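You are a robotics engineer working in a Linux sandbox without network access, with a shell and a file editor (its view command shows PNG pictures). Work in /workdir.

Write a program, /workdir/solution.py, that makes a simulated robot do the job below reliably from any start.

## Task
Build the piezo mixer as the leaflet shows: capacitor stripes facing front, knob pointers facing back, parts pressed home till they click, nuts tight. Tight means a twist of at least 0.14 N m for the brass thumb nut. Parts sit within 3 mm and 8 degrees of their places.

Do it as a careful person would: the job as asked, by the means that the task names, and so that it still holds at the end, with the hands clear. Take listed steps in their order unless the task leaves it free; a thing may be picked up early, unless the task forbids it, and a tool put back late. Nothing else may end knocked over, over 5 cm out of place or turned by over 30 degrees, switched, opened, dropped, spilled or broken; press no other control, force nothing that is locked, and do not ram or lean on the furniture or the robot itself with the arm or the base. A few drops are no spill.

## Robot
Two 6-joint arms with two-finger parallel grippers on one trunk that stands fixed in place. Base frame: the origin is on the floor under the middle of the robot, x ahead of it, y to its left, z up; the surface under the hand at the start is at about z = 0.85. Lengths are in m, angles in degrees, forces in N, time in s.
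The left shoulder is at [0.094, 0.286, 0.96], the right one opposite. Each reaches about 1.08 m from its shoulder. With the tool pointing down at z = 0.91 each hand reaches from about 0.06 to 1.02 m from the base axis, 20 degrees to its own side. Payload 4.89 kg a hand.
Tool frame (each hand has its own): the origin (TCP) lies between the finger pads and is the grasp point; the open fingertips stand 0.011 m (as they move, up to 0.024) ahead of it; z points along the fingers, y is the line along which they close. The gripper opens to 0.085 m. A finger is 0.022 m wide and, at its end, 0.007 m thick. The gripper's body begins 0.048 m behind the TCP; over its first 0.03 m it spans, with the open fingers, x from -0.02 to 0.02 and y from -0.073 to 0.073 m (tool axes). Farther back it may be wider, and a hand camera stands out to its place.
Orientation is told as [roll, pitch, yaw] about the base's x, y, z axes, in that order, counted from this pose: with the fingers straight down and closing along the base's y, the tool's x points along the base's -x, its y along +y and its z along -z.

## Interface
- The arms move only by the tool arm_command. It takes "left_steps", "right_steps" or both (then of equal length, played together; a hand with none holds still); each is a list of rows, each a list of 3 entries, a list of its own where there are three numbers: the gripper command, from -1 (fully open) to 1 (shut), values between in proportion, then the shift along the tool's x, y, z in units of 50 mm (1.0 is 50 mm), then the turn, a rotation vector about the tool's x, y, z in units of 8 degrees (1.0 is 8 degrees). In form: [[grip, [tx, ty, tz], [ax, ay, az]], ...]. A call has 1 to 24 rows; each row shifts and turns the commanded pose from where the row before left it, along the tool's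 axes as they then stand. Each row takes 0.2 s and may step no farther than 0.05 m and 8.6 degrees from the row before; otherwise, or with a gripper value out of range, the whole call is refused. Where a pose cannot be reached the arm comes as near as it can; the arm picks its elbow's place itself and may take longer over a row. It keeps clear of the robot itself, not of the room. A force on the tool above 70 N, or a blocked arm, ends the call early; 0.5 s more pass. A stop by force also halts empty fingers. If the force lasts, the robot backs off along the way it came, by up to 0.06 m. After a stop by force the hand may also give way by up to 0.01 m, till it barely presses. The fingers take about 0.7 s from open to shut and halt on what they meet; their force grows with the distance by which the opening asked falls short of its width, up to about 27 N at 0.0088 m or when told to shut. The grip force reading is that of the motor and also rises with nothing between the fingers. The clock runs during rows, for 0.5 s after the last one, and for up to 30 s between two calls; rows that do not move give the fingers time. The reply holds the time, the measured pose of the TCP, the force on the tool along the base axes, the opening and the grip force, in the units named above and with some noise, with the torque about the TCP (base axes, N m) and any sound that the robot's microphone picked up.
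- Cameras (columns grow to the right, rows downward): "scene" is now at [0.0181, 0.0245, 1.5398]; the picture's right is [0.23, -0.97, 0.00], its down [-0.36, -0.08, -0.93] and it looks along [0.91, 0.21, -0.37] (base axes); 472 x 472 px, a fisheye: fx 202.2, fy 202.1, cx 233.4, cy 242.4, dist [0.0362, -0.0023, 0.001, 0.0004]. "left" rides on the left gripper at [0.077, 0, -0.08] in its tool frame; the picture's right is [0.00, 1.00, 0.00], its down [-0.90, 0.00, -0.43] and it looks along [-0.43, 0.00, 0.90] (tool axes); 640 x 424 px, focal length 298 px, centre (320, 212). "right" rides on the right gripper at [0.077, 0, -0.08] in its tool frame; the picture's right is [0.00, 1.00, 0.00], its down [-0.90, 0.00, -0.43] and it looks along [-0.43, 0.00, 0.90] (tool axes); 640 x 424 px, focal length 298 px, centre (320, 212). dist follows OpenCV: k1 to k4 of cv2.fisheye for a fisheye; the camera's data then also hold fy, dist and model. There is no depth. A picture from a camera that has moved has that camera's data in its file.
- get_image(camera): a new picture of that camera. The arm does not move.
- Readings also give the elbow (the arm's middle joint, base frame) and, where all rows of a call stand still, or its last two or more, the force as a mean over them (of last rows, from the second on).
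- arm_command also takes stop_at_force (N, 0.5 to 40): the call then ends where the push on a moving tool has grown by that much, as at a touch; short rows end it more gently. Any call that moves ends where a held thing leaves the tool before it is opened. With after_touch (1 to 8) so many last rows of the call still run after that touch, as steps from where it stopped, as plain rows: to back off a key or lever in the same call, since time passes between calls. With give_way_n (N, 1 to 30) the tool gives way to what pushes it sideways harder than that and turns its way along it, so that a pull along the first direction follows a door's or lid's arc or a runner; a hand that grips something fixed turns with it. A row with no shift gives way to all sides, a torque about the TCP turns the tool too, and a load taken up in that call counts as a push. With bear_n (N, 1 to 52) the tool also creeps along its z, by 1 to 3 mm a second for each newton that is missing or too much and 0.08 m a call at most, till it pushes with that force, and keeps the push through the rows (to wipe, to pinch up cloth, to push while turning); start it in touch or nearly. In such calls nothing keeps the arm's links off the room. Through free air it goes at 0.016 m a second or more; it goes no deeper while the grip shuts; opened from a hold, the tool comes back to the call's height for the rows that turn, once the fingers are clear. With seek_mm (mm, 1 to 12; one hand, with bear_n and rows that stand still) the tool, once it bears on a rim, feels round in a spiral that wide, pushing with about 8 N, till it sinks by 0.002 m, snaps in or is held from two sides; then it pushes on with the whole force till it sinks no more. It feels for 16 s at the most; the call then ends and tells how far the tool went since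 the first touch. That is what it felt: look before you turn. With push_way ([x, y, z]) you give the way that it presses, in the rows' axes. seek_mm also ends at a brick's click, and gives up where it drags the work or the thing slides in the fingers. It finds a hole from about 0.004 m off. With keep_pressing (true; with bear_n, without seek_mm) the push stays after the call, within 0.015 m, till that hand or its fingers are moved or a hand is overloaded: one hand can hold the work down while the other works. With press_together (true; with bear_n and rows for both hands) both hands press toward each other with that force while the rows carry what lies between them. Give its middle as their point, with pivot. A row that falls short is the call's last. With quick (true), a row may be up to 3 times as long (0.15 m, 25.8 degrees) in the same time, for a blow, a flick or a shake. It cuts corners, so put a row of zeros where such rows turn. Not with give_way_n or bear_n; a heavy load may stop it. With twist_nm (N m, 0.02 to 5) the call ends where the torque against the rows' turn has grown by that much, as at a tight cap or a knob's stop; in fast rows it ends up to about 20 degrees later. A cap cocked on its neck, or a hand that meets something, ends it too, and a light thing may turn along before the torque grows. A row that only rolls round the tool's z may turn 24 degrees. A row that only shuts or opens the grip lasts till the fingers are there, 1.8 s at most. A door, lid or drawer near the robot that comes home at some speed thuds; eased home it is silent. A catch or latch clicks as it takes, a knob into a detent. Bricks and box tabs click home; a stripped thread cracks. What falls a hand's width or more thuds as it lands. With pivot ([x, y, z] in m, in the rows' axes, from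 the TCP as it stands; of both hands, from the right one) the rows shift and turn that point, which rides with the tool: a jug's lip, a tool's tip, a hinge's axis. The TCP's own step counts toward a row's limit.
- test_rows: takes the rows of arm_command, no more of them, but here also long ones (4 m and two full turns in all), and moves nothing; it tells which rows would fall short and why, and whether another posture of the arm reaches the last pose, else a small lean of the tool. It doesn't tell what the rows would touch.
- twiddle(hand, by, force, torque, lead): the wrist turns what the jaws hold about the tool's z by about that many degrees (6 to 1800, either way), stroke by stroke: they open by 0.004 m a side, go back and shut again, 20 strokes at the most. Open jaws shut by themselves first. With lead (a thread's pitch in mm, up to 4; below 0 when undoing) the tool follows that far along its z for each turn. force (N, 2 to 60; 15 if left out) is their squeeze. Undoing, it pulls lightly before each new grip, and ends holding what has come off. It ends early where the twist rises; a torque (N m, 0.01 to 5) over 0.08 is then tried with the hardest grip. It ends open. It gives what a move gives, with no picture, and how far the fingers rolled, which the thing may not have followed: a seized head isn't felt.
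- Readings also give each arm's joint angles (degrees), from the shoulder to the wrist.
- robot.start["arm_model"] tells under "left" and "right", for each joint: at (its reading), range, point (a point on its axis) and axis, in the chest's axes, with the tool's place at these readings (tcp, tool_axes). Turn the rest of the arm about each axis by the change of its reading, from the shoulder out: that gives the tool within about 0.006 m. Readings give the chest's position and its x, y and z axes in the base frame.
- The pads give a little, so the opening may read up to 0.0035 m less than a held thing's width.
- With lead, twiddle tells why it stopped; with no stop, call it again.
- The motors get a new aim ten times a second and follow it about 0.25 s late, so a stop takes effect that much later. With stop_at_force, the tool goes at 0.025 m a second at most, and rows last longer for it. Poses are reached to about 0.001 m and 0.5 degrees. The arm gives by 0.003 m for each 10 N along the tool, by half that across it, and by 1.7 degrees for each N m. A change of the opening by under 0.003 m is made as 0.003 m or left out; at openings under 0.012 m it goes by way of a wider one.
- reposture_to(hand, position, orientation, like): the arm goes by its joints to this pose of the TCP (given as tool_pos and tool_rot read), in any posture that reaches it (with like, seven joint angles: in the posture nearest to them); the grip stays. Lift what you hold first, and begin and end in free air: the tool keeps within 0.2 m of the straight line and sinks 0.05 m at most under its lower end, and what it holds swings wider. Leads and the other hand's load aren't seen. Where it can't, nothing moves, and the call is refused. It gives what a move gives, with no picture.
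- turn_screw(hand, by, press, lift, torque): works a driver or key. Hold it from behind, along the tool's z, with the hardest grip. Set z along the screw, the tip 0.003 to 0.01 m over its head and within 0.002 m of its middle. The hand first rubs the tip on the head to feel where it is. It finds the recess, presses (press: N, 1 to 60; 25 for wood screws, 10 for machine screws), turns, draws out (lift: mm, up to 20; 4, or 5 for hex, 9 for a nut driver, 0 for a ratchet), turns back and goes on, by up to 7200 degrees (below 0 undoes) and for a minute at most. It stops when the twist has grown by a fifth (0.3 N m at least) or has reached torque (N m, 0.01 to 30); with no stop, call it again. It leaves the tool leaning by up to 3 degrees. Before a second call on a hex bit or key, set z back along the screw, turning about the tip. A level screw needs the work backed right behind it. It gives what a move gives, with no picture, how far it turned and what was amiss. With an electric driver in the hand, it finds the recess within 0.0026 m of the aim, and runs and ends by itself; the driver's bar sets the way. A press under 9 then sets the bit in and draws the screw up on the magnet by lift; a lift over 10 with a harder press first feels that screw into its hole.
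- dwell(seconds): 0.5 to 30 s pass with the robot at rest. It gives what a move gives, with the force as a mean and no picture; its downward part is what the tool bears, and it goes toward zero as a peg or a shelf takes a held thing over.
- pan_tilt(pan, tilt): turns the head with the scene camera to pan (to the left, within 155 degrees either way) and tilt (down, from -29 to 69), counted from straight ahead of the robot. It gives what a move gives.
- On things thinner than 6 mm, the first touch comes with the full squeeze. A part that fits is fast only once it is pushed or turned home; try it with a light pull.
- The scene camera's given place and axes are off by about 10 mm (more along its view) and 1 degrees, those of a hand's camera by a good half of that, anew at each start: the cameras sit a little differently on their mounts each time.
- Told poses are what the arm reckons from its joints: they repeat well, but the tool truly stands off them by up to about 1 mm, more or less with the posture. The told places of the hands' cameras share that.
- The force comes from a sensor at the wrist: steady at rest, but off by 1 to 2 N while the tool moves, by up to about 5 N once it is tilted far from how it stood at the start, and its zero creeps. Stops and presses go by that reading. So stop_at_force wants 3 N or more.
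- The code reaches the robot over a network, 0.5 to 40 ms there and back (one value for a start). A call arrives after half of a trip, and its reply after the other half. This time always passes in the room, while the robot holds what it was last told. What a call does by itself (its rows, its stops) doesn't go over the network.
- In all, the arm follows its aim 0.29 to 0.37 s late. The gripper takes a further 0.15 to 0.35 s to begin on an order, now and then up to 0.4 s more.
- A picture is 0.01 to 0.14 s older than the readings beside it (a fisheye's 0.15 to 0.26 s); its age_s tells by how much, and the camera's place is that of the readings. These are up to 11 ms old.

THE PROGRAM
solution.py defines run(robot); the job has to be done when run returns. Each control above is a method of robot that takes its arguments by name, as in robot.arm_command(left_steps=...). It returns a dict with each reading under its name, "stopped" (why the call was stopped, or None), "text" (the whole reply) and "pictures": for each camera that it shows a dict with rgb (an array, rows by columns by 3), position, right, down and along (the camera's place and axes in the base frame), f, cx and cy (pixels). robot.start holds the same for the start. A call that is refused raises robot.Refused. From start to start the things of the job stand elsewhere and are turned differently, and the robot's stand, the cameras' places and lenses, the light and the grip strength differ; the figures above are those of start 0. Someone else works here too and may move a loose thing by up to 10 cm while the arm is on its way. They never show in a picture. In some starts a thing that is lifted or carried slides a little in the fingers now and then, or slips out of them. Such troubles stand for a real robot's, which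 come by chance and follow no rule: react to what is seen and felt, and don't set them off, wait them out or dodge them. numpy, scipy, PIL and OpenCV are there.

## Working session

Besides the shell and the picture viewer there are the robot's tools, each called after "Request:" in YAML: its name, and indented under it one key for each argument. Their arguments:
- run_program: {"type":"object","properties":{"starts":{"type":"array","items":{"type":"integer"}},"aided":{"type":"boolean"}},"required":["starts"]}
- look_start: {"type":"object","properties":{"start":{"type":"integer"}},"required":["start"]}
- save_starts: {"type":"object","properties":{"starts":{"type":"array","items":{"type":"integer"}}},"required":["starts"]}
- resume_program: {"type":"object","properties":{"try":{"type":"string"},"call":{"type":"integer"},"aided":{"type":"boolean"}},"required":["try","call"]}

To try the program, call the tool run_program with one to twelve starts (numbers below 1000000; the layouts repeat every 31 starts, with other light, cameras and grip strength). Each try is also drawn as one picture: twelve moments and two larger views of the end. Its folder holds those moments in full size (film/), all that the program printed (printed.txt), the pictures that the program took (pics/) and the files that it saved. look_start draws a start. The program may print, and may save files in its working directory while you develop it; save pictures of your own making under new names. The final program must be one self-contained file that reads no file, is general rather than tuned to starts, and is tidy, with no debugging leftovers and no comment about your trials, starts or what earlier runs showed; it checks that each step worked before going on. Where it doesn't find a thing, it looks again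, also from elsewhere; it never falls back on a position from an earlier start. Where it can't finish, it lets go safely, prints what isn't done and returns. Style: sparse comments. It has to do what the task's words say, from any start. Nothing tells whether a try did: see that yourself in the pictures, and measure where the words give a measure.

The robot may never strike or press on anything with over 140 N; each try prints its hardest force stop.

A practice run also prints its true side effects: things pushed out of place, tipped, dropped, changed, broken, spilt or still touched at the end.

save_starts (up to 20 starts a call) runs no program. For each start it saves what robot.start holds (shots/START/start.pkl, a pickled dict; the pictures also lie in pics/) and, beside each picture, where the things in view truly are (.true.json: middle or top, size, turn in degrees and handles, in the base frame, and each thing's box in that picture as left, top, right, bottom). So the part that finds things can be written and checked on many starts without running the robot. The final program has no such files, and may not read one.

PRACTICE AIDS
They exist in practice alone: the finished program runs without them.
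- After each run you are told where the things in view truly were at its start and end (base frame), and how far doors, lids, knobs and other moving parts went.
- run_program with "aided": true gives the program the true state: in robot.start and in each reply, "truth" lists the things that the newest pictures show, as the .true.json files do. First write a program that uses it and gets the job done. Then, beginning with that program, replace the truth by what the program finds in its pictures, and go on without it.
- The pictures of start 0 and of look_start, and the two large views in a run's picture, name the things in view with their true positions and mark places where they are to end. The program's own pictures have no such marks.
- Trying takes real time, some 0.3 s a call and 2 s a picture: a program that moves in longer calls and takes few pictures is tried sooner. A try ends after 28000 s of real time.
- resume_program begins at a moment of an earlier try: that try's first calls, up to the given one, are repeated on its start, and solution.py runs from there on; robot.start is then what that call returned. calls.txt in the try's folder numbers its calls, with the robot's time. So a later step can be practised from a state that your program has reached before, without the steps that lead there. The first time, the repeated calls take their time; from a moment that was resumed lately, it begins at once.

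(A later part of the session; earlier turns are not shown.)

```bash
cd /workdir; cat src/80_job*
```

```text
CRUISE = TABLE + 0.095
WRIST_SWEEP = 166


class Job:
    def __init__(self, robot):
        self.robot, self.steps = robot, leaflet_steps()
        self.arms = self.left, self.right = Arm(robot, "left"), Arm(robot, "right")
        self.mixer = Thing("chassis", Form(chassis_solids(), "board", 9))
        parts = [Thing(kind.name, kind.form) for kind, _ in self.steps]
        self.bench = Bench([self.mixer, Thing("rack", Form(rack_solids(), "pink", 7)), *parts])
        self.kinds = {kind.form: kind for kind, _ in self.steps}
        self.target = self.entered = self.lookouts = None

    def survey(self):
        for arm in self.arms:
            arm.calibrate()
        views = [self.left.view(self.robot.start["pictures"]["left"])]
        wall = mat_edges(views)[3]
        for arm, y in ((self.right, wall - 0.63), (self.left, wall - 0.27)):
            for x, lean in ((0.36, 0), (0.72, 15), (0.58, 0)):
                arm.move(pose((x, y, TABLE + 0.28), rot(EY, -lean) @ DOWN), 0.045)
                views.append(arm.look())
            if arm is self.right:
                arm.move(self.parking(arm), 0.045)
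        self.bench.measure(views)
        self.bench.find(views)
        self.lookouts = itertools.cycle(self.bench.lookouts())

    def parking(self, arm):
        if arm is self.right:
            return pose((0.35, -0.38, TABLE + 0.23), DOWN)
        return pose((0.4, min(0.38, self.bench.wall - 0.22), TABLE + 0.5), DOWN)

    def use(self, arm):
        """Takes the other arm out of the way."""
        other = self.right if arm is self.left else self.left
        if gap_between(other.tool, self.parking(other))[0] > 0.02:
            self.travel(other, self.parking(other))

    def aloft(self, arm, tool):
        """The pose straight above a tool pose at which hand and load clear everything, as far as the arm reaches."""
        points = np.concatenate([*hand_points(20, 20), *([arm.load_points()] if arm.load else [])])
        lifts = np.linspace(0, max(0, CRUISE - apply(tool, points)[:, 2].min()), 12)
        tools = shifted(np.tile(tool, (12, 1, 1)), lifts[:, None] * EZ)
        return tools[max(1, np.cumprod(joints_for(arm.side, tools)[1]).sum()) - 1]

    def rise(self, arm, **options):
        top = self.aloft(arm, arm.tool)
        if gap_between(top, arm.tool)[0] > 5 * MM and not arm.move(top, **options):
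            raise Trouble("the hand was held back")

    def travel(self, arm, goal):
        self.rise(arm)
        relief = self.bench.relief(*(a.load for a in self.arms))
        way = relief.transit(arm.side, arm.joints, joints_for(arm.side, goal)[0][0], arm.opening, arm.load_points())
        if way is None and all(gap_between(end, self.parking(arm))[0] > 0.02 for end in (arm.tool, goal)):
            self.travel(arm, self.parking(arm))
            return self.travel(arm, goal)
        if way is None:
            raise Trouble("there is no free way for the arm")
        arrived = arm.follow(way)
        distance, angle = gap_between(arm.tool, goal)
        if not arrived or distance > 0.01 or angle > 3:
            raise Trouble("the arm didn't get to its goal")

    def view_of(self, point, distance, way=-EZ, unlike=None):
        """A picture of a point from about a distance, nearly along way, from another side than the view unlike."""
        turns = [rot(EZ, yaw) @ rot(EY, lean) @ DOWN for yaw in range(0, 360, 20) for lean in (35, 20, 5, -10, -25)]
        aims = {(0, -0.2, 1): 0, (0, -0.3, 1.4): 3, (-0.45, -0.3, 1.1): 4, (0.45, -0.3, 1.1): 4}
        tools = np.array([pose(point - turn @ apply(LENS, distance * np.array(aim)), turn)
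                          for aim in aims for turn in turns])
        relief, sight = self.bench.relief(*(arm.load for arm in self.arms)), unit(point - (tools @ LENS)[:, :3, 3])
        new = sight @ unit(point - unlike.camera[:3, 3]) < 0.75 if unlike else True
        options = []
        for arm in self.arms:
            q, cost = posture(arm.side, tools, 0)
            cost += np.abs(q - arm.joints).max(1) / 60 + (arm is self.right) - 10 * sight @ way
            cost += np.repeat(list(aims.values()), len(turns))
            usable = new & relief.arm_clear(arm.side, q) & (relief.headroom(tools, 0.085, arm.load_points()) > 0.025)
            options += [(c, arm, tool) for c, tool in zip(np.where(usable, cost, np.inf), tools)]
        cost, arm, tool = min(options, key=lambda option: option[0])
        if not np.isfinite(cost):
            return None
        self.use(arm)
        self.rise(arm)
        if not arm.load:
            arm.set_opening(0.085)
        self.travel(arm, tool)
        return arm.look()

    def search(self, thing):
        """Looks for a thing where it was last seen, then all over the mat, going on from where the last search ended."""
        near, view = [] if thing.last_seen is None else [np.r_[thing.last_seen[:2, 3], TABLE]] * 2, None
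        for _ in range(len(near) + 9):
            if thing.pose is not None:
                break
            point = near.pop() if near else next(self.lookouts)
            if view := self.view_of(point, 0.3, unlike=view) or self.view_of(point, 0.3):
                self.bench.review(view)
                self.bench.find([view])
        if thing.pose is None:
            raise Trouble(f"the {thing.name} can't be found")

    def inspect(self, thing):
        """Looks closely at a thing and its neighbours from two sides, at the ends of one that lies."""
        point, views = thing.middle, []
        for end in (1, -1):
            way = unit(end * thing.pose[:3, 2] * (1, 1, 0) - EZ)
            views += filter(None, [self.view_of(point, 0.17, way, views[0] if views else None)])
        near = {t: t.pose for t in self.bench.things
                if t.pose is not None and not t.form.large and np.linalg.norm(t.middle - point) < 0.06}
        if views:
            for other in near:
                other.lose()
            self.bench.find(views)
        for other, old in near.items():
            if other.pose is None and other is not thing:
                other.pose = old
            other.inspected = other.pose is not None

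    def planner(self, thing, kind, seat):
        return Planner(self.arms, self.bench, kind, thing, [self.mixer.pose @ seat @ turn for turn in kind.turns])

    def plan(self, kind, seat):
        """A part of a kind, its next carries, and whether they end in the seat."""
        bench = self.bench
        things = [t for t in bench.things if t.form is kind.form and t.pose is not None]
        in_the_way = [t for t in things if self.mixer.form.shape.depth(apply(inv(self.mixer.pose), t.middle)) < 0.02]
        things = in_the_way or things
        planners = {thing: self.planner(thing, kind, seat) for thing in things}
        thing, route = min(((t, planners[t].finish(t.pose)) for t in things), key=lambda option: price(option[1]))
        for limit in (3.5, price(route) - 1) if price(route) > 4.5 else ():
            for other in things:
                if carry := planners[other].stop_over(limit):
                    return other, [carry], False
        if route:
            return thing, route, True
        neighbours = [t for t in bench.things if t.pose is not None and not t.form.large and t not in things
                      and any(np.linalg.norm(t.middle - thing.middle) < 0.06 for thing in things)]
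        for other in things + neighbours:
            if carry := self.planner(other, self.kinds[other.form], seat).fetch():
                return other, [carry], False
        self.target = things[0] if things else None
        raise Trouble(f"there is no way to take the {kind.name}")

    def pick(self, thing, carry):
        """Takes a thing from the table; false if it doesn't lie as planned."""
        arm, planned, opening = carry.arm, thing.pose, carry.width + 2 * carry.gap
        self.use(arm)
        self.rise(arm)
        arm.set_opening(opening)
        self.travel(arm, self.aloft(arm, planned @ carry.grasp))
        for back, mm, degrees in ((0.035, 3, 8), (0.01, 1.5, 3)):
            view = arm.look()
            self.bench.review(view, thing)
            if not self.bench.track(thing, [view], mm, degrees):
                self.bench.find([view])
                return False
            tool = thing.pose @ carry.grasp
            distance, angle = gap_between(tool, planned @ carry.grasp)
            room = carry.gap < FINGER_GAP or self.bench.relief(thing).room_for(tool[None], opening, carry.width, 1)[0]
            if distance > 0.01 or angle > 12 or not room:
                return False
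            if not arm.move(shifted(tool, back * way_in(tool)), stop_at_force=8):
                raise Trouble("the hand met something on its way down")
        if not arm.move(tool, 3 * MM, stop_at_force=6) and gap_between(arm.tool, tool)[0] > 2.5 * MM:
            raise Trouble(f"the fingers didn't get round the {thing.name}")
        arm.grasp(thing, carry)
        thing.home = thing.pose
        if not carry.loose:
            self.track_load(arm)
        self.rise(arm)
        return True

    def track_load(self, arm):
        view = arm.look()
        if not self.bench.track_held(arm.load, view):
            raise Trouble(f"the {arm.load.name} sits askew in the fingers")
        arm.held = inv(arm.tool) @ arm.load.pose
        return view

    def put_down(self, arm, end, loose):
        """Lowers the load till it touches the table, lets go and sees how it lies."""
        thing = arm.load
        self.travel(arm, self.aloft(arm, end @ inv(arm.held)))
        if not loose:
            self.track_load(arm)
        tool = end @ inv(arm.held)
        if arm.move(shifted(tool, 0.012 * EZ), stop_at_force=6):
            arm.move(shifted(tool, -0.012 * EZ), 2 * MM, stop_at_force=4)
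        arm.release(FINGER_GAP)
        arm.follow([], rest=5)
        self.rise(arm)
        thing.lose()
        self.bench.find([arm.look()])
        self.search(thing)

    def hand_over(self, kind, seat, give, take):
        """Passes the load to the other hand; gives that hand's carry."""
        giver, taker, thing = give.arm, take.arm, give.arm.load
        self.travel(giver, give.end @ inv(giver.held))
        self.track_load(giver)
        taker.set_opening(take.width + 0.014)
        self.travel(taker, thing.pose @ take.grasp @ pose(-0.06 * EZ))
        planner, views = self.planner(thing, kind, seat), []
        for back in (0.06, 0.025):
            views.append(taker.look())
            for view in views:
                view.hands[1:] = [(finger_shape(round(giver.opening / MM)), thing.pose @ inv(giver.held))]
            self.bench.show(views, thing)
            play = np.array([2.5, 2.5, 0.5, 0.5, 0.5, 0.5, 4 * thing.form.spin]) / len(views)
            T, found = refit(views, thing.form, thing.pose, play, views[-1].camera[:3, :3], any_spin=True)
            dbg("  offered", DIFF(thing.pose, T), f"f{found:.2f} l{likeness(views, thing.form, T)[0]:.2f}", ERR(thing, T))
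            grasp = inv(T) @ shifted(giver.tool, T[:3, 3] - apply(giver.tool, giver.held[:3, 3]))
            take = planner.take_over(taker, T, grasp, give.width)
            if not take or found < 0.48:
                raise Trouble(f"the {thing.name} can't be taken over as it is held")
            thing.pose, giver.held = T, inv(grasp)
            for distance in (back, back - 0.025):
                if not taker.move(T @ take.grasp @ pose(-distance * EZ), stop_at_force=6):
                    raise Trouble(f"the second hand didn't get round the {thing.name}")
        taker.grasp(thing, take)
        giver.release(7 * MM)
        giver.move(giver.tool @ pose(-0.06 * EZ), stop_at_force=8)
        thing.pose = taker.tool @ taker.held
        self.track_load(taker)
        self.use(taker)
        return take

    def line_up(self, arm, kind, seat):
        """Brings the load to just above its seat, steering by the pictures; false if the mixer isn't there."""
        thing = arm.load
        aside = pose(-0.035 * EX * thing.form.large)
        self.travel(arm, self.aloft(arm, self.mixer.pose @ seat @ inv(arm.held) @ aside))
        for height, play in ((2 * MM, 3),) if thing.form.large else ((7 * MM, 3), (2 * MM, 1)):
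            view = self.track_load(arm)
            if not self.bench.track(self.mixer, [view], play, play / 2):
                self.bench.find([view])
                return False
            seen, _ = refit([view], self.mixer.form, self.mixer.pose, np.array([0.7, 0.7, 1, 0.3, 0.3, 0.3, 0]))
            tool = pose((seen @ seat)[:3, 3], (self.mixer.pose @ seat)[:3, :3]) @ inv(arm.held)
            above = shifted(tool, (kind.rim + height) * EZ)
            if not joints_for(arm.side, [tool, above])[1].all():
                raise Trouble(f"the seat of the {thing.name} is out of reach")
            if gap_between(above, shifted(arm.tool, (above[2, 3] - arm.tool[2, 3]) * EZ))[0] > 3 * MM:
                arm.move(shifted(above, (arm.tool[2, 3] - above[2, 3]) * EZ), stop_at_force=6)
            if not arm.move(above, stop_at_force=6) and arm.tool[2, 3] > above[2, 3] + 0.012:
                raise Trouble(f"the {thing.name} met something above its seat")
        if not arm.stopped:
            arm.settle(above)
        return True

    def offset(self, thing, seat):
        """How far a part is beside and above its seat, and by how many degrees it leans."""
        T = inv(self.mixer.pose @ seat) @ thing.pose
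        return np.linalg.norm(T[:2, 3]), T[2, 3], math.degrees(math.acos(np.clip(T[2, 2], -1, 1)))

    def insert(self, arm, kind, seat):
        for attempt, twist in enumerate((0, 0, 5, -5)):
            self.search(self.mixer)
            turned = seat @ pose(R=rot(EZ, twist * (kind.name == "capacitor")))
            if self.line_up(arm, kind, turned) and self.push(arm, kind, seat, attempt):
                return
        raise Trouble(f"the {kind.name} didn't find its seat")

    def push(self, arm, kind, seat, attempt):
        """Presses a lined-up part in, feeling for the hole if it stops on the rim; false if it didn't go in."""
        thing, arm.clicked = arm.load, False
        force = min(kind.force, (0.82 + 0.06 * attempt) * arm.squeeze)
        arm.move(shifted(arm.tool, -(kind.rim + 4 * MM) * EZ), 2 * MM, stop_at_force=5)
        dbg("  touched", DIFF(self.mixer.pose @ seat, thing.pose), ERR(thing))
        if kind.name == "panel":
            for _ in range(2):
                if self.offset(thing, seat)[1] > 2.5 * MM:
                    arm.press(force, seek_mm=3)
            return self.offset(thing, seat)[1] < 2.5 * MM
        if self.offset(thing, seat)[1] > kind.rim - 2 * MM or attempt:
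            arm.seek(12 if kind.name == "capacitor" else force, 2 + attempt, undo_drift=kind.name != "nut")
        if not arm.clicked:
            arm.press(force, rest=10)
        dbg("  pressed", arm.clicked, DIFF(self.mixer.pose @ seat, thing.pose), ERR(thing))
        if kind.name == "nut":
            return self.start_thread(arm, seat)
        if arm.clicked:
            return True
        seen = self.bench.track_held(thing, arm.look())
        beside, above, lean = self.offset(thing, seat)
        return seen and beside < 3 * MM and lean < 8 and above < kind.rim - 2.5 * MM or arm.tug()

    def start_thread(self, arm, seat):
        """Turns a nut onto its stud as far as the wrist goes; true if it has caught."""
        if self.offset(arm.load, seat)[1] < 2.8 * MM:
            arm.held = arm.held @ NUT_OVER
            raise Trouble("the nut slides over the thread, so it is upside down")
        arm.press(4, rest=2)
        arm.swivel(arm.load.pose[:3, 3], -WRIST_SWEEP - SIDE[arm.side] * arm.joints[5], 8, bear_n=4, twist_nm=0.1)
        return arm.tug()

    def tighten(self, arm, thing, seat):
        """Runs a nut down in long strokes, then twists it tight."""
        grip = np.r_[thing.pose[:2, 3], (self.mixer.pose @ seat)[2, 3] + 4.1 * MM + finger_reach(arm.width)]
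        for _ in range(12):
            if not arm.move(pose(grip, rot(EZ, rotvec(arm.tool[:3, :3] @ DOWN)[2]) @ DOWN), stop_at_force=12):
                raise Trouble("the fingers didn't get round the nut")
            arm.roll(-WRIST_SWEEP + SIDE[arm.side] * arm.joints[5])
            arm.jaws(0)
            if abs(arm.opening - arm.width) > 3 * MM:
                raise Trouble("the fingers didn't close on the nut as expected")
            free = arm.roll(2 * WRIST_SWEEP, twist_nm=0.1)
            dbg("  stroke", free, arm.joints[5], ERR(thing, self.mixer.pose @ seat))
            if not free:
                arm.read(self.robot.twiddle(hand=arm.side, by=90, torque=0.2))
                arm.set_opening(arm.opening)
                if "torque" in arm.stopped:
                    arm.clicked = True
                    return
            arm.release()
        raise Trouble("the nut didn't come tight")

    def tap(self, arm, thing, seat):
        """Pushes a part home with the shut fingertips; false if it stays up."""
        turn, top = arm.tool[:3, :3], apply(self.mixer.pose @ seat, thing.form.shape.outer[:, 2].max() * EZ)
        corner = np.array([-6 * MM * np.clip(20 * turn[2, 0], -1, 1), 0, finger_reach(0) - 5 * MM])
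        tool = pose(top + 5 * MM * EZ - turn @ corner, turn)
        arm.jaws(0)
        for force in (36, 40):
            arm.move(shifted(tool, 0.012 * EZ), stop_at_force=6)
            arm.move(shifted(tool, -0.012 * EZ), 1.5 * MM, stop_at_force=force)
            dbg("  tapped", arm.clicked, (arm.tool[2, 3] - tool[2, 3]) / MM)
            arm.clicked |= abs(arm.tool[2, 3] - tool[2, 3]) < 1.2 * MM
            if arm.clicked:
                break
        return arm.clicked

    def aim(self, arm, thing, seat, tool):
        """Grips a seated knob again and turns its pointer to the back."""
        turn = rotvec((self.mixer.pose @ seat @ inv(thing.pose))[:3, :3])[2]
        arm.set_opening(arm.width + 2 * RELEASE_GAP)
        if arm.move(shifted(tool, 0.02 * EZ), stop_at_force=8) and arm.move(tool, 3 * MM, stop_at_force=6):
            arm.jaws(0)
            arm.swivel(thing.pose[:3, 3], turn, 2, twist_nm=0.25)
            arm.release()

    def sits(self, arm, thing, seat):
        """Lifts the hand off a part and sees how it sits in its seat; false if it isn't there."""
        form = thing.form
        if self.aloft(arm, arm.tool)[2, 3] > arm.tool[2, 3] + 0.02:
            arm.move(shifted(arm.tool, 0.025 * EZ), stop_at_force=8)
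        arm.set_opening(0.085)
        self.rise(arm)
        view = arm.look()
        thing.pose, thing.level = self.mixer.pose @ seat, True
        if not form.large and not self.bench.track(self.mixer, [view], 3, 1.5):
            self.search(self.mixer)
        self.bench.show([view], thing)
        play = np.array([1, 1, 2, 0, 0, 0.5 * form.yaw, 5 * form.spin])
        thing.pose, found = refit([view], form, self.mixer.pose @ seat, play, any_spin=True)
        dbg("  seated", thing.name, DIFF(self.mixer.pose @ seat, thing.pose), f"f{found:.2f} l{likeness([view], form, thing.pose)[0]:.2f}", ERR(thing))
        _, above, lean = self.offset(thing, seat)
        return quality([view], form, thing.pose, found) > 0.35 and above < self.kinds[form].rim - 1.5 * MM and lean < 20

    def secure(self, kind, again):
        """Drives home and checks the part that was let go in its seat, which from then on is part of the mixer."""
        arm, thing, seat, tool = self.entered
        if again:
            self.use(arm)
            self.travel(arm, self.aloft(arm, tool))
        there = not again and (arm.clicked or kind.name in ("nut", "panel")) or self.sits(arm, thing, seat)
        if there and kind.name == "nut":
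            arm.set_opening(arm.width + 2 * RELEASE_GAP)
            self.tighten(arm, thing, seat)
        elif there and kind.name != "panel" and (again or not arm.clicked):
            there = self.tap(arm, thing, seat)
        if not (there and self.sits(arm, thing, seat) or arm.clicked):
            self.entered = None
            thing.lose()
            raise Trouble(f"the {thing.name} isn't in its seat")
        if self.offset(thing, seat)[1] > 2.5 * MM and not again:
            raise Trouble(f"the {thing.name} stands too high")
        for _ in range(3 * kind.name.endswith("knob")):
            if gap_between(self.mixer.pose @ seat, thing.pose)[1] > 3.5:
                self.aim(arm, thing, seat, tool)
                self.sits(arm, thing, seat)
        self.entered = None
        self.bench.things.remove(thing)
        solids = self.mixer.form.shape.solids + [solid.moved(seat) for solid in thing.form.shape.solids]
        self.mixer.form = Form(solids, "grey" if any(s.paint == "grey" for s in solids) else "board", 9)

    def advance(self, kind, seat):
        """Takes a part one leg of its way; true once it has been let go in its seat."""
        bench, parts = self.bench, [t for t in self.bench.things if t.form is kind.form]
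        self.search(self.mixer)
        for thing in parts:
            if thing.last_seen is not None or all(t.pose is None for t in parts):
                self.search(thing)
        for thing in parts:
            if thing.pose is not None and not thing.form.large and not thing.inspected and any(
                    t.pose is not None and t.askew and np.linalg.norm(t.middle - thing.middle) < 0.05
                    for t in bench.things):
                self.inspect(thing)
        if all(t.pose is None for t in parts):
            return False
        thing, route, final = self.plan(kind, seat)
        self.target, arm = thing, route[-1].arm
        dbg("plan", thing.name, final, [(c.arm.side, round(c.cost, 1), np.r_[c.grasp[:3, 3] / MM, c.grasp[:3, 2] * 10]) for c in route])
        if not self.pick(thing, route[0]):
            return False
        if not final:
            self.put_down(arm, route[0].end, route[0].loose)
            return False
        carry = self.hand_over(kind, seat, *route) if len(route) == 2 else route[0]
        seat = min((seat @ turn for turn in kind.turns), key=lambda s: self.seat_cost(arm, kind, s, carry.end))
        self.insert(arm, kind, seat)
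        arm.release()
        self.entered = arm, thing, seat, arm.tool
        return True

    def seat_cost(self, arm, kind, seat, planned):
        if kind.name != "nut":
            return gap_between(self.mixer.pose @ seat, planned)[1]
        q, fine = joints_for(arm.side, self.mixer.pose @ seat @ inv(arm.held))
        return -SIDE[arm.side] * q[0, 5] if fine[0] and abs(q[0, 5]) < WRIST_SWEEP else np.inf

    def recover(self):
        """Lets go safely of whatever a hand holds, and takes both hands up."""
        for arm in self.arms:
            if arm.dropped:
                arm.load.lose()
                arm.load = None
        for arm in sorted(self.arms, key=lambda arm: arm.load is not None):
            thing = arm.load
            if not thing:
                if arm.grip > 0.99 and arm.opening > 5 * MM:
                    arm.jaws(arm.opening + 2 * RELEASE_GAP)
                arm.move(arm.tool @ pose(-0.02 * EZ), stop_at_force=10)
                self.rise(arm, stop_at_force=15)
                continue
            self.use(arm)
            self.rise(arm, stop_at_force=12)
            spot = self.bench.free_spots(self.bench.relief(thing))[0]
            end = thing.form.rested(shifted(thing.pose, spot - thing.middle)[None])[0]
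            self.put_down(arm, thing.home if thing.form.large else end, True)
        thing = self.target
        if not self.entered and thing in self.bench.things and thing.pose is not None and not thing.form.large:
            self.inspect(thing)

    def let_go(self):
        """Sets down whatever a hand still holds, right where it is, and lifts both hands clear."""
        for arm in self.arms:
            if arm.load:
                arm.load = None
                arm.move(shifted(arm.tool, (TABLE - arm.tool[2, 3]) * EZ), 5 * MM, stop_at_force=4)
            if arm.grip > 0.99:
                arm.jaws(arm.opening + 2 * FINGER_GAP)
            arm.move(self.aloft(arm, arm.tool), stop_at_force=15)

    def fit(self, kind, seat):
        troubles = []
        for _ in range(28):
            try:
                if troubles and troubles[-1]:
                    self.recover()
                again = bool(self.entered)
                if again or self.advance(kind, seat):
                    return self.secure(kind, again)
                troubles.append(None)
            except (Trouble, self.robot.Refused) as trouble:
                dbg("TROUBLE", trouble)
                troubles.append(trouble)
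                if sum(map(bool, troubles)) > 8:
                    raise Trouble(trouble) from trouble
        raise Trouble(f"the {kind.name} didn't get into its seat")


def run(robot):
    job, done = Job(robot), 0
    try:
        job.survey()
        for kind, seat in job.steps:
            dbg("=====", kind.name, CHECKPOINT(job, done))
            job.fit(kind, seat)
            done += 1
        for arm in job.arms:
            job.use(arm)
    except (Trouble, robot.Refused) as trouble:
        print(f"Stopped: {trouble}. Not done:", ", ".join(kind.name for kind, _ in job.steps[done:]))
        job.let_go()
```

```bash
cd /workdir; cat sh.sh; grep -nE "=====|TROUBLE|SABOT|^plan|touched|pressed|seated|tapped|Stopped" runs/025_start15/out.txt | tail -50 | cut -c1-200; ls runs/025_start15
```

```text
#!/bin/bash
# sh.sh run [from-regex] [lines] : compact log, without plain moves and pictures
f=$(ls -d runs/$1*|head -1)/out.txt
sed -n "/${2:-=====}/,\$p" $f | grep -vE "^#[0-9]+ pic" | grep -E "^[^#]|stopped|heard|went|twiddle${ALL:+|.}" | sed -E "s/'left_steps'/L/; s/'right_steps'/R/; s/'stop_at_force'/sf/; s/stopped in row ([0-9]+) \((left|right) hand\): the force on the tool changed by as much as was asked/STOP@\1/; s/; the commanded pose.*//; s/np.float64//g; s/the (left|right) tool went since the first touch/went/; s/stopped in row [0-9]+ \([a-z]+ hand\)://; s/it sank and bears again, or is held from two sides/SANK/; s/ r[0-9.]+ //; s/array//g; s/-0\. /0 /g; s/\. / /g; s/\.\]/]/g; s/ +/ /g; s/\[ /[/g; s/capacitor/cap/" | cut -c1-${W:-200} | head -${3:-60}
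34:===== capacitor cpu 56
35:plan capacitor True [('left', np.float64(0.1), array([ -0. ,  -0. ,  27.3,   0. ,   0. , -10. ]))]
55:SABOTAGE 0 2
57:TROUBLE the capacitor slipped out of the fingers
74:plan capacitor False [('left', np.float64(6.1), array([ -0. , -23.1,  16.4,   0. ,   9.7,  -2.6]))]
118:plan capacitor True [('left', np.float64(0.1), array([ -0. , -16.3,  -4. ,   0. ,  10. ,   0. ])), ('right', np.float64(4.5), array([ -0. ,  -1.6,  34.2,   0. ,   0.9, -10. ]))]
156:TROUBLE the capacitor slipped out of the fingers
173:plan capacitor False [('left', np.float64(8.6), array([ 16.2, -24.1,  15.8,  -7.8,   6.2,  -0.4]))]
181:plan capacitor False [('left', np.float64(10.4), array([ 15.9, -26.7,  12.5,  -7.6,   6.5,   0. ]))]
210:plan capacitor True [('right', np.float64(0.3), array([15.3, -5.6, -4. , -9.4,  3.4,  0. ])), ('left', np.float64(6.5), array([ -0. ,   0. ,  34.3,   0. ,   0. , -10. ]))]
236:plan capacitor True [('right', np.float64(0.4), array([-16. ,  -2.8,  -4. ,   9.8,   1.7,   0. ])), ('left', np.float64(6.2), array([ -0. ,   0. ,  34.3,   0. ,   0. , -10. ]))]
279:SABOTAGE 2 2
281:TROUBLE the capacitor slipped out of the fingers
298:plan capacitor True [('left', np.float64(5.9), array([-13.9,   0. ,  29.9,   4.2,   0. ,  -9.1]))]
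328:  touched [-0.6  1.1  8.5 -0.3  0.  -0.1] E[ 0.1 -0.3  0.5] tilt 0/1 yaw -5.6
332:  pressed False [-1.2 -3.1  2.  -1.2 -0.1 -0.9] E[ 0.5 -1.3 -5. ] tilt 1/10 yaw -9.4
353:  touched [-0.3  0.2  8.6  0.1 -0.2 -0.1] E[-0.5  0.3  0.6] tilt 0/6 yaw -7.7
356:  pressed False [-1.6 -0.2  5.2 -2.3 -1.1 -4. ] E[ 0.1  0.2 -0.8] tilt 3/9 yaw -7.7
380:  touched [-0.2  1.8  9.8  0.1 -0.1  4.9] E[-0.   0.7  1.8] tilt 0/8 yaw -8.6
384:  pressed False [-1.8  2.2  8.4 -1.2 -0.9  3.5] E[0.3 0.3 1.4] tilt 2/7 yaw -9.1
405:  touched [-0.2  0.2 10.  -0.6  0.  -4.8] E[ 0.2 -0.3  1.9] tilt 1/8 yaw -9.2
409:  pressed False [ 0.9 -2.1  8.7 -1.8  0.  -8.4] E[0.3 0.7 1.7] tilt 2/9 yaw -8.8
415:TROUBLE the capacitor didn't find its seat
436:plan capacitor True [('left', np.float64(2.3), array([ 3.7,  0. , 29.3, -2.6,  0. , -9.7]))]
468:  touched [ 0.8  0.   5.6  0.3  0.  -0.2] E[ 0.1 -0.8 -0.4] tilt 0/1 yaw -0.5
470:  pressed True [ 0.1 -0.3  0.8  0.8  0.4 -0.2] E[ 0.4 -0.2 -0.2] tilt 1/0 yaw -0.6
476:  seated capacitor [-0.  -0.2  0.8  0.   0.  -0.7] f0.65 l-1.10 E[ 0.4 -0.1 -0.2] tilt 0/0 yaw -0.9
477:===== capacitor cpu 164
478:plan capacitor False [('left', np.float64(5.8), array([ 0. , 12.7, -3.6, -0. , -5. ,  8.7]))]
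494:plan capacitor True [('left', np.float64(0.2), array([-16.2,   1.4,  -4. ,  10. ,  -0.9,   0. ])), ('right', np.float64(5.3), array([  0. ,  -0. ,  34.3,  -0. ,   0. , -10. ]))]
543:  touched [ 0.1  0.1  8.7 -0.3  0.3 -0.2] E[ 0.3 -1.6  1.7] tilt 0/1 yaw 1.3
547:  pressed True [ 0.7 -1.2 -4.9 -0.2 -0.1 -0.2] E[-0.1 -0.9 -4.9] tilt 0/0 yaw -0.7
553:  seated capacitor [ 0.6  0.   0.5  0.   0.  -0.3] f0.67 l0.30 E[-0.3 -0.1  0.5] tilt 0/0 yaw -0.8
554:===== module cpu 175
555:plan module True [('left', np.float64(0.1), array([  0. ,   0. ,  26.4,   0. ,  -0. , -10. ]))]
575:SABOTAGE 0 2
577:TROUBLE the module slipped out of the fingers
583:plan module True [('left', np.float64(0.0), array([  0. ,   0. ,  26.4,   0. ,  -0. , -10. ]))]
603:SABOTAGE 1 2
605:TROUBLE the module slipped out of the fingers
618:plan module False [('left', np.float64(16.3), array([ 13. , -12. , -25.4,  -5.7,  -0. ,   8.2]))]
630:TROUBLE the fingers didn't close on the module as expected
639:plan module True [('right', np.float64(4.0), array([  0. ,  -0. ,  33.1,   0. ,  -0. , -10. ]))]
671:  touched [-0.  -0.1  1.1 -0.2  0.   0.4] E[ 0.   0.4 -6.4] tilt 0/179 yaw -14.9
673:  pressed False [-0.2 -0.1  0.2 -0.3 -0.3  0.3] E[-0.1  0.4 -7.3] tilt 0/180 yaw 39.4
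682:  seated module [-0.3 -0.5  0.7  0.  -0.   0. ] f0.84 l1.82 E[-0.5  0.2 -6.7] tilt 0/180 yaw -24.0
686:  tapped False 1.062432321555451
691:  seated module [ 0.2  0.   1.  -0.  -0.   0.1] f0.84 l1.80 E[ 0.3 -0.4 -6.4] tilt 0/180 yaw -23.0
calls.txt
film
film.png
log.pkl
out.txt
pics
printed.txt
recs.pkl
solution.py
states.pkl
tracks.pkl
```

```bash
cd /workdir; cat src/60_arm.py src/65_kinds.py; cat exp/logged.py
```

```text
class Arm:
    def __init__(self, robot, side):
        self.robot, self.side = robot, side
        self.grip, self.mount, self.tint = -1.0, LENS, None
        self.load, self.held, self.width, self.clicked = None, np.eye(4), 0.0, False
        self.read(robot.start)

    def read(self, reply):
        side = self.side
        turn = Rotation.from_euler("xyz", reply[f"{side}_tool_rot"], degrees=True).as_matrix()
        self.tool = pose(reply[f"{side}_tool_pos"], turn @ DOWN)
        self.joints = np.array(reply[f"{side}_joint angles"])[[0, 1, 3, 4, 5, 6]]
        self.opening = float(np.clip(reply[f"{side}_gripper_width"], 0, 0.085))
        self.squeeze = reply[f"{side}_gripper_force"]
        self.stopped = reply["stopped"] or ""
        self.clicked |= any(sound in str(reply.get("heard")) for sound in ("snap", "click"))
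        if self.load:
            self.load.pose = self.tool @ self.held

    @property
    def dropped(self):
        return self.load and (self.opening < self.width / 4 or "left the tool" in self.stopped)

    def follow(self, tools, rest=0, **options):
        """Moves through tool poses, then stands still for so many rows; false if it was stopped."""
        steps = [inv(a) @ b for a, b in zip([self.tool, *tools], tools)] + [np.eye(4)] * rest
        rows = [[self.grip, (s[:3, 3] / 0.05).tolist(), (rotvec(s[:3, :3]) / 8).tolist()] for s in steps]
        return self.send(rows, **options)

    def send(self, rows, **options):
        for first in range(0, len(rows), 24):
            self.read(self.robot.arm_command(**{f"{self.side}_steps": rows[first:first + 24]}, **options))
            if self.dropped:
                raise Trouble(f"the {self.load.name} slipped out of the fingers")
            if self.stopped:
                return False
        return True

    def roll(self, degrees, **options):
        count = math.ceil(abs(degrees) / 23.9)
        return self.send([[self.grip, [0, 0, 0], [0, 0, degrees / count / 8]]] * count, **options)

    def swivel(self, point, degrees, step, **options):
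        """Turns the tool about the vertical through a point."""
        angles = np.linspace(0, degrees, math.ceil(abs(degrees) / step) + 1)[1:]
        return self.follow([pose(point, rot(EZ, angle)) @ pose(-point) @ self.tool for angle in angles], **options)

    def move(self, goal, step=0.03, rest=0, **options):
        return self.follow(line(self.tool, goal, step), rest, **options)

    def settle(self, goal):
        for _ in range(2):
            if gap_between(self.tool, goal)[0] > 0.5 * MM:
                self.move(goal, stop_at_force=6)

    def set_opening(self, opening):
        self.grip = float(np.clip(1 - opening / 0.0425, -1, 1))

    def jaws(self, opening):
        self.set_opening(opening)
        self.follow([], rest=1)

    def grasp(self, thing, carry):
        """Shuts the jaws, which centre the thing and lay it flat between them."""
        self.jaws(0)
        if not (carry.width / 4 if carry.loose else carry.width - 4 * MM) < self.opening < carry.width + 4 * MM:
            raise Trouble(f"the fingers didn't close on the {thing.name} as expected")
        off = inv(self.tool) @ thing.pose @ carry.grasp
        self.held = pose(off[:3, 3] * (1, 0, 1), rot(EY, rotvec(off[:3, :3])[1])) @ inv(carry.grasp)
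        self.load, self.width = thing, carry.width
        thing.pose = self.tool @ self.held

    def release(self, gap=RELEASE_GAP):
        self.load = None
        self.jaws(self.width + 2 * gap)

    def load_points(self):
        return apply(self.held, self.load.form.body) if self.load else None

    def press(self, force, rest=6, way=(), **options):
        """Pushes straight down."""
        self.follow(list(way), rest, bear_n=force, push_way=(-self.tool[2, :3]).tolist(), **options)

    def seek(self, force, mm, undo_drift):
        """Feels for a hole and presses into it. Caught pins tip a part in the fingers; going back rights it."""
        start = self.tool
        self.press(force, seek_mm=mm)
        drift = (self.tool - start)[:3, 3] * (1, 1, 0)
        if undo_drift and not self.clicked and np.linalg.norm(drift) > 1.2 * MM:
            self.press(6, 2, line(self.tool, shifted(self.tool, 0.6 * MM * unit(drift) - drift), MM))

    def tug(self):
        """Eases off and pulls up lightly, twice, as the first pull may only end the push; true if the load is fast."""
        self.press(1, rest=5)
        return not any(self.move(shifted(self.tool, 5 * MM * EZ), MM, stop_at_force=4) for _ in range(2))

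    def look(self):
        return self.view(self.robot.get_image(camera=self.side)["pictures"][self.side])

    def view(self, picture):
        view = View(picture, self.tool, self.mount, self.tint)
        view.hands, self.tint = [(finger_shape(round(self.opening / MM)), self.tool)], view.tint
        return view

    def calibrate(self):
        """Finds how the camera sits on its mount from the open fingers in the first picture."""
        tips = Shape(fingertip_solids(self.opening), 1, 20)
        view = View(self.robot.start["pictures"][self.side], self.tool, LENS, np.ones(3))
        view.mount = rough_mount(view, tips)
        seen, _ = fit_edges([view], tips, self.tool, spread(10, 0.7), (2, 1.2, 0.8))
        self.mount = inv(seen) @ view.camera


@functools.cache
def finger_shape(opening_mm):
    return Shape(finger_solids(opening_mm * MM), 50, 50)


def on_chassis(place, height, yaw=0):
    return pose(np.r_[place, height] * MM, rot(EZ, yaw))


class Kind:
    """A kind of part: how it is held, how its seat takes it and which turns of it are alike.

    Above its seat it first touches at the height rim; the fingertips stay above floor in its own frame (mm).
    Parts that never lie upright have grasps to give them to the other hand with.
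    """

    def __init__(self, name, form, pinches, floor, rim, turns=(0,), lean=25, force=27, give=None):
        self.name, self.form, self.grasps, self.give = name, form, Grasps(pinches), give
        self.floor, self.rim, self.lean, self.force = (EZ, floor * MM), rim * MM, lean, force
        self.turns = [pose(R=rot(EZ, turn)) for turn in turns]

    def steep(self, grasps):
        """Costs of grasps for putting the part in."""
        lean = np.degrees(np.arccos(np.clip(-grasps[:, 2, 2], -1, 1)))
        return np.where(lean < self.lean + 1, lean / 25, np.inf)


def leaflet_steps():
    """The parts and their seats on the chassis, in the leaflet's order."""
    upright, on_side, on_head = np.eye(3), rot(EX, 90), rot(EX, 180)
    rolled = [upright, *(on_side @ rot(EZ, angle) for angle in range(0, 360, 60)), on_head]
    battery = Kind("battery", Form(battery_solids(), "teal", 4.5, [upright, on_side, rot(EY, -90)], by_marks=print_up),
                   flat_pinches(EY, 26, 10, 8), 7, 6)
    beside_stripe = ((range(70, 111, 10), 0), ((0, 180), 1), (range(250, 291, 10), 2))
    capacitor = Kind("capacitor", Form(capacitor_solids(), "purple", 3.5, rolled, spin=1, by_marks=striped),
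                     [p for angles, cost in beside_stripe
                      for height, deep, more in ((13, 10, 0), (16, 6, 1), (19, 5, 2.5))
                      for p in round_pinches(21.3, height, deep, cost + more, angles)], 3, 7,
                     give=Grasps(round_pinches(21.3, -4, 8, angles=range(0, 360, 5)), [0]))
    module = Kind("module", Form(module_solids(), "orange", 4.5, [upright, on_side, on_head]),
                  [p for axis in (EX, EY) for p in flat_pinches(axis, 27.8, 8, 8) + flat_pinches(axis, 27.8, 11, 3, 1)],
                  2.5, 6.6, range(0, 360, 90))
    panel = Kind("panel", Form(panel_solids(), "grey", 8, stand=12),
                 flat_pinches(EX, 53, 12, 8, y=6), 5, 13.7, lean=35, force=8)
    nut = Kind("nut", Form(nut_solids(), "brass", 3, [upright, on_side], yaw=0), round_pinches(20, 5, 3), 2, 9.8,
               range(0, 360, 30), lean=0, force=8)
    steps = [(battery, on_chassis(BATTERY_BAY, BOARD + 0.7))]
    steps += [(capacitor, on_chassis(place, SOCKET_TOP + 0.4)) for place in CAP_SOCKETS]
    steps += [(module, on_chassis(MODULE_SOCKET, SOCKET_TOP + 0.4))]
    for colour, x in CHANNEL_X.items():
        sides = flat_pinches(EY, 39, 15.7, 8) + flat_pinches(EY, 39, 15.7, 2.5, 1)
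        card = Kind(f"{colour} card", Form(card_solids(colour), colour, 4, [rot(EY, 90), on_head]),
                    flat_pinches(EX, 11.6, 19.7, 7) + sides, 4.7, 6.5, (0, 180), give=Grasps(sides, range(-15, 16, 5)))
        steps += [(card, on_chassis((x, 0), SLOT_TOP + 0.7))]
    steps += [(panel, on_chassis((0, 0), POST_TOP - 0.4))]
    steps += [(nut, on_chassis(place, POST_TOP + 1.7)) for place in POSTS]
    for colour, place in SHAFTS.items():
        across = 27.4 if colour == "black" else 19.4
        form = Form(knob_solids(colour, across), colour, 3, rolled, spin=1,
                    by_marks=functools.partial(pointed, across / 2))
        knob = Kind(f"{colour} knob", form, round_pinches(across, 8, 5), 3, 10.2, force=19)
        steps += [(knob, on_chassis(place, POST_TOP + 3.5))]
    return steps


import pickle as _pk, time as _tm, traceback as _tb
_OUT = open("out.txt", "w")
_LOG, _STATES, _TRACKS = [], [], []


def dbg(*a):
    with np.printoptions(precision=1, suppress=True, linewidth=200):
        print(*(np.array(x) if isinstance(x, tuple) else x for x in a), file=_OUT, flush=True)


class Logged:
    def __init__(self, robot):
        self._r, self.start, self.Refused, self._n, self._p = robot, robot.start, robot.Refused, 0, 0
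        self._limit = 1e9
        _LOG.append(("start", {}, robot.start))

    def __getattr__(self, name):
        def call(**k):
            t0 = _tm.time()
            _sabotage(self, k)
            r = getattr(self._r, name)(**k)
            r["real"] = _tm.time() - t0
            self._n += 1
            _LOG.append((name, k, r))
            opts = {a: (len(b) if a.endswith("steps") else b) for a, b in k.items() if a != "push_way"}
            if name == "get_image":
                dbg(f"#{self._n} pic", k["camera"], f"r{r['real']:.1f}")
                return r
            if r["time"] > self._limit:
                raise RuntimeError("out of time")
            s = k.get("hand") or ("left" if "left_steps" in k else "right")
            extra = [l for l in r["text"].split("\n") if not l.startswith(("time", "left_", "right_", "chest", "head", "hardest", "stops so", "left joints", "right joints"))]
            if s + "_tool_pos" in r:
                dbg(f"#{self._n} t{r['time']} r{r['real']:.1f} {name if name != 'arm_command' else ''} {opts} p{r[s+'_tool_pos']} F{r[s+'_force']} w{r[s+'_gripper_width']*1000:.1f} g{r[s+'_gripper_force']}", *extra)
            return r
        return call


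def logged(job):
    def run(robot):
        t = _tm.time(), _tm.process_time()
        try:
            job(Logged(robot))
        except Exception:
            dbg(_tb.format_exc()); print(_tb.format_exc()[-200:])
        _pk.dump(_LOG, open("log.pkl", "wb"))
        _pk.dump(_TRACKS, open("tracks.pkl", "wb"))
        with open("recs.pkl", "wb") as f:
            _Pickler(f).dump(_RECS)
        print("real", round(_tm.time() - t[0]), "cpu", round(_tm.process_time() - t[1]), "from", _tm.strftime("%X", _tm.gmtime(t[0])))
    return run


def DIFF(A, B, axes=np.eye(3)):
    return np.r_[axes.T @ (B[:3, 3] - A[:3, 3]) / MM, axes.T @ rotvec(B[:3, :3] @ A[:3, :3].T)]


def ERR(thing, T=None):
    T = thing.pose if T is None else T
    truth = next((r["truth"] for _, _, r in _LOG[::-1] if r.get("truth")), [])
    shape = thing.form.shape
    middle = apply(T, (0, 0, 0.037) if thing.name == "chassis" else shape.middle)
    c = [t for t in truth if all(w in t["name"] for w in thing.name.split())]
    if not c:
        return "E-"
    t = min(c, key=lambda t: np.linalg.norm(t["centre"] - middle))
    _TRACKS.append((len(_LOG) - 1, thing.name, T, t))
    tilt = np.degrees(np.arccos(np.clip(T[2, 2], -1, 1)))
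    v = -T[:3, 2] if t["tilt"] > 60 else T[:3, 0]
    period = 90 if thing.name == "module" else 180 if "card" in thing.name or t["tilt"] > 60 else 360
    yaw = (np.degrees(np.arctan2(v[1], v[0])) - t["yaw"] + period / 2) % period - period / 2
    return f"E{((middle - t['centre']) / MM).round(1)} tilt {tilt:.0f}/{t['tilt']} yaw {0 if thing.name == 'nut' else yaw:.1f}"


class _Pickler(_pk.Pickler):
    def persistent_id(self, o):
        if isinstance(o, (type, type(dbg))) and globals().get(o.__name__) is o:
            return o.__name__
        if isinstance(o, Logged):
            return "robot"


def CHECKPOINT(job, done):
    things = [(t.name, t.pose, t.level) for t in job.bench.things]
    _STATES.append((len(_LOG) - 1, things))
    _pk.dump(_STATES, open("states.pkl", "wb"))
    return f"cpu {_tm.process_time():.0f}"


_RECS = []


def _record(cls, name):
    inner = getattr(cls, name)

    def light(a, twin):
        if isinstance(a, View):
            return ("view", a.n, a.side, a.mount, a.tint, list(a.hands), a.tool)
        return [light(x, twin) for x in a] if isinstance(a, list) else twin.get(a, a) if isinstance(a, Thing) else a

    def outer(bench, *a):
        b = copy.copy(bench)
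        twin = {t: copy.copy(t) for t in bench.things}
        b.things = list(twin.values())
        truth = next((r["truth"] for _, _, r in _LOG[::-1] if r.get("truth")), [])
        _RECS.append((len(_LOG) - 1, name, b, [light(x, twin) for x in a], truth))
        return inner(bench, *a)
    setattr(cls, name, outer)


for _name in ("track", "track_held", "find"):
    _record(Bench, _name)
_view, _job_fit, _job_init = Arm.view, Job.fit, Job.__init__


def _numbered(arm, picture):
    view = _view(arm, picture)
    view.n, view.side = (0 if picture is arm.robot.start["pictures"].get(arm.side) else len(_LOG) - 1), arm.side
    return view


def _some_steps(job, robot):
    _job_init(job, robot)
    key = np.r_[robot.start["left_tool_pos"], robot.start["right_tool_pos"]]
    steps, drops = next((steps for at, steps in PLANS if np.abs(key - at).max() < 0.002), (range(18), [0]))
    job.steps = [job.steps[i] for i in steps]
    robot._job, robot._drops, robot._left = job, (drops * 18)[:len(steps)], 0
    robot._limit = 500 + 130 * len(job.steps) + 160 * sum(robot._drops)


def _fit(job, kind, seat):
    job.robot._left = job.robot._drops.pop(0)
    return _job_fit(job, kind, seat)


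Job.fit = _fit
BOARD_DROPS = True
_CHAOS = np.random.default_rng()


def _sabotage(robot, k):
    for arm in robot._job.arms:
        rows = k.get(arm.side + "_steps")
        over = arm.load and not arm.load.form.large and robot._job.mixer.pose is not None and (np.abs(apply(inv(robot._job.mixer.pose), arm.load.middle)[:2]) < (0.125, 0.07)).all()
        seated = over and any(f.name == "line_up" for f in _tb.extract_stack())
        if BOARD_DROPS:
            if robot._left and rows and seated and "stop_at_force" in k and _CHAOS.random() < 0.65:
                robot._left -= 1
                n = int(_CHAOS.integers(0, len(rows) + 1))
                grip = float(np.clip(1 - (arm.width + 0.012) / 0.0425, -1, 1))
                off = [arm.grip, [*_CHAOS.normal(0, 0.06, 2).tolist(), 0.0], [*_CHAOS.normal(0, 0.5, 2).clip(-.7, .7).tolist(), 0.0]]
                dbg("SABOTAGE", n, len(rows))
                robot._r.arm_command(**{arm.side + "_steps": [off] + rows[:min(n, 20)] + [[grip, [0, 0, 0], [0, 0, 0]]]}, stop_at_force=6)
                robot._r.arm_command(**{arm.side + "_steps": [[grip, [0, 0, 0], [0, 0, 0]]]})
                robot._r.arm_command(**{arm.side + "_steps": [[grip, (arm.tool[2, :3] * 0.5).tolist(), [0, 0, 0]]]})
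                k.clear()
                k[arm.side + "_steps"] = [[1.0, [0, 0, 0], [0, 0, 0]]]
        elif robot._left and rows and arm.load and len(k) == 1 and len(rows) >= 5:
            robot._left -= 1
            n = int(_CHAOS.integers(len(rows) // 3, len(rows) - 1))
            grip = float(np.clip(1 - (arm.width + 0.012) / 0.0425, -1, 1))
            k[arm.side + "_steps"] = rows[:n] + [[grip, *r[1:]] for r in rows[n:n + 3]]
            dbg("SABOTAGE", n, len(rows))
            robot._r.arm_command(**k)
            robot._r.dwell(seconds=0.5)
            k[arm.side + "_steps"] = [[1.0, [0, 0, 0], [0, 0, 0]]]


Arm.view, Job.__init__ = _numbered, _some_steps
```

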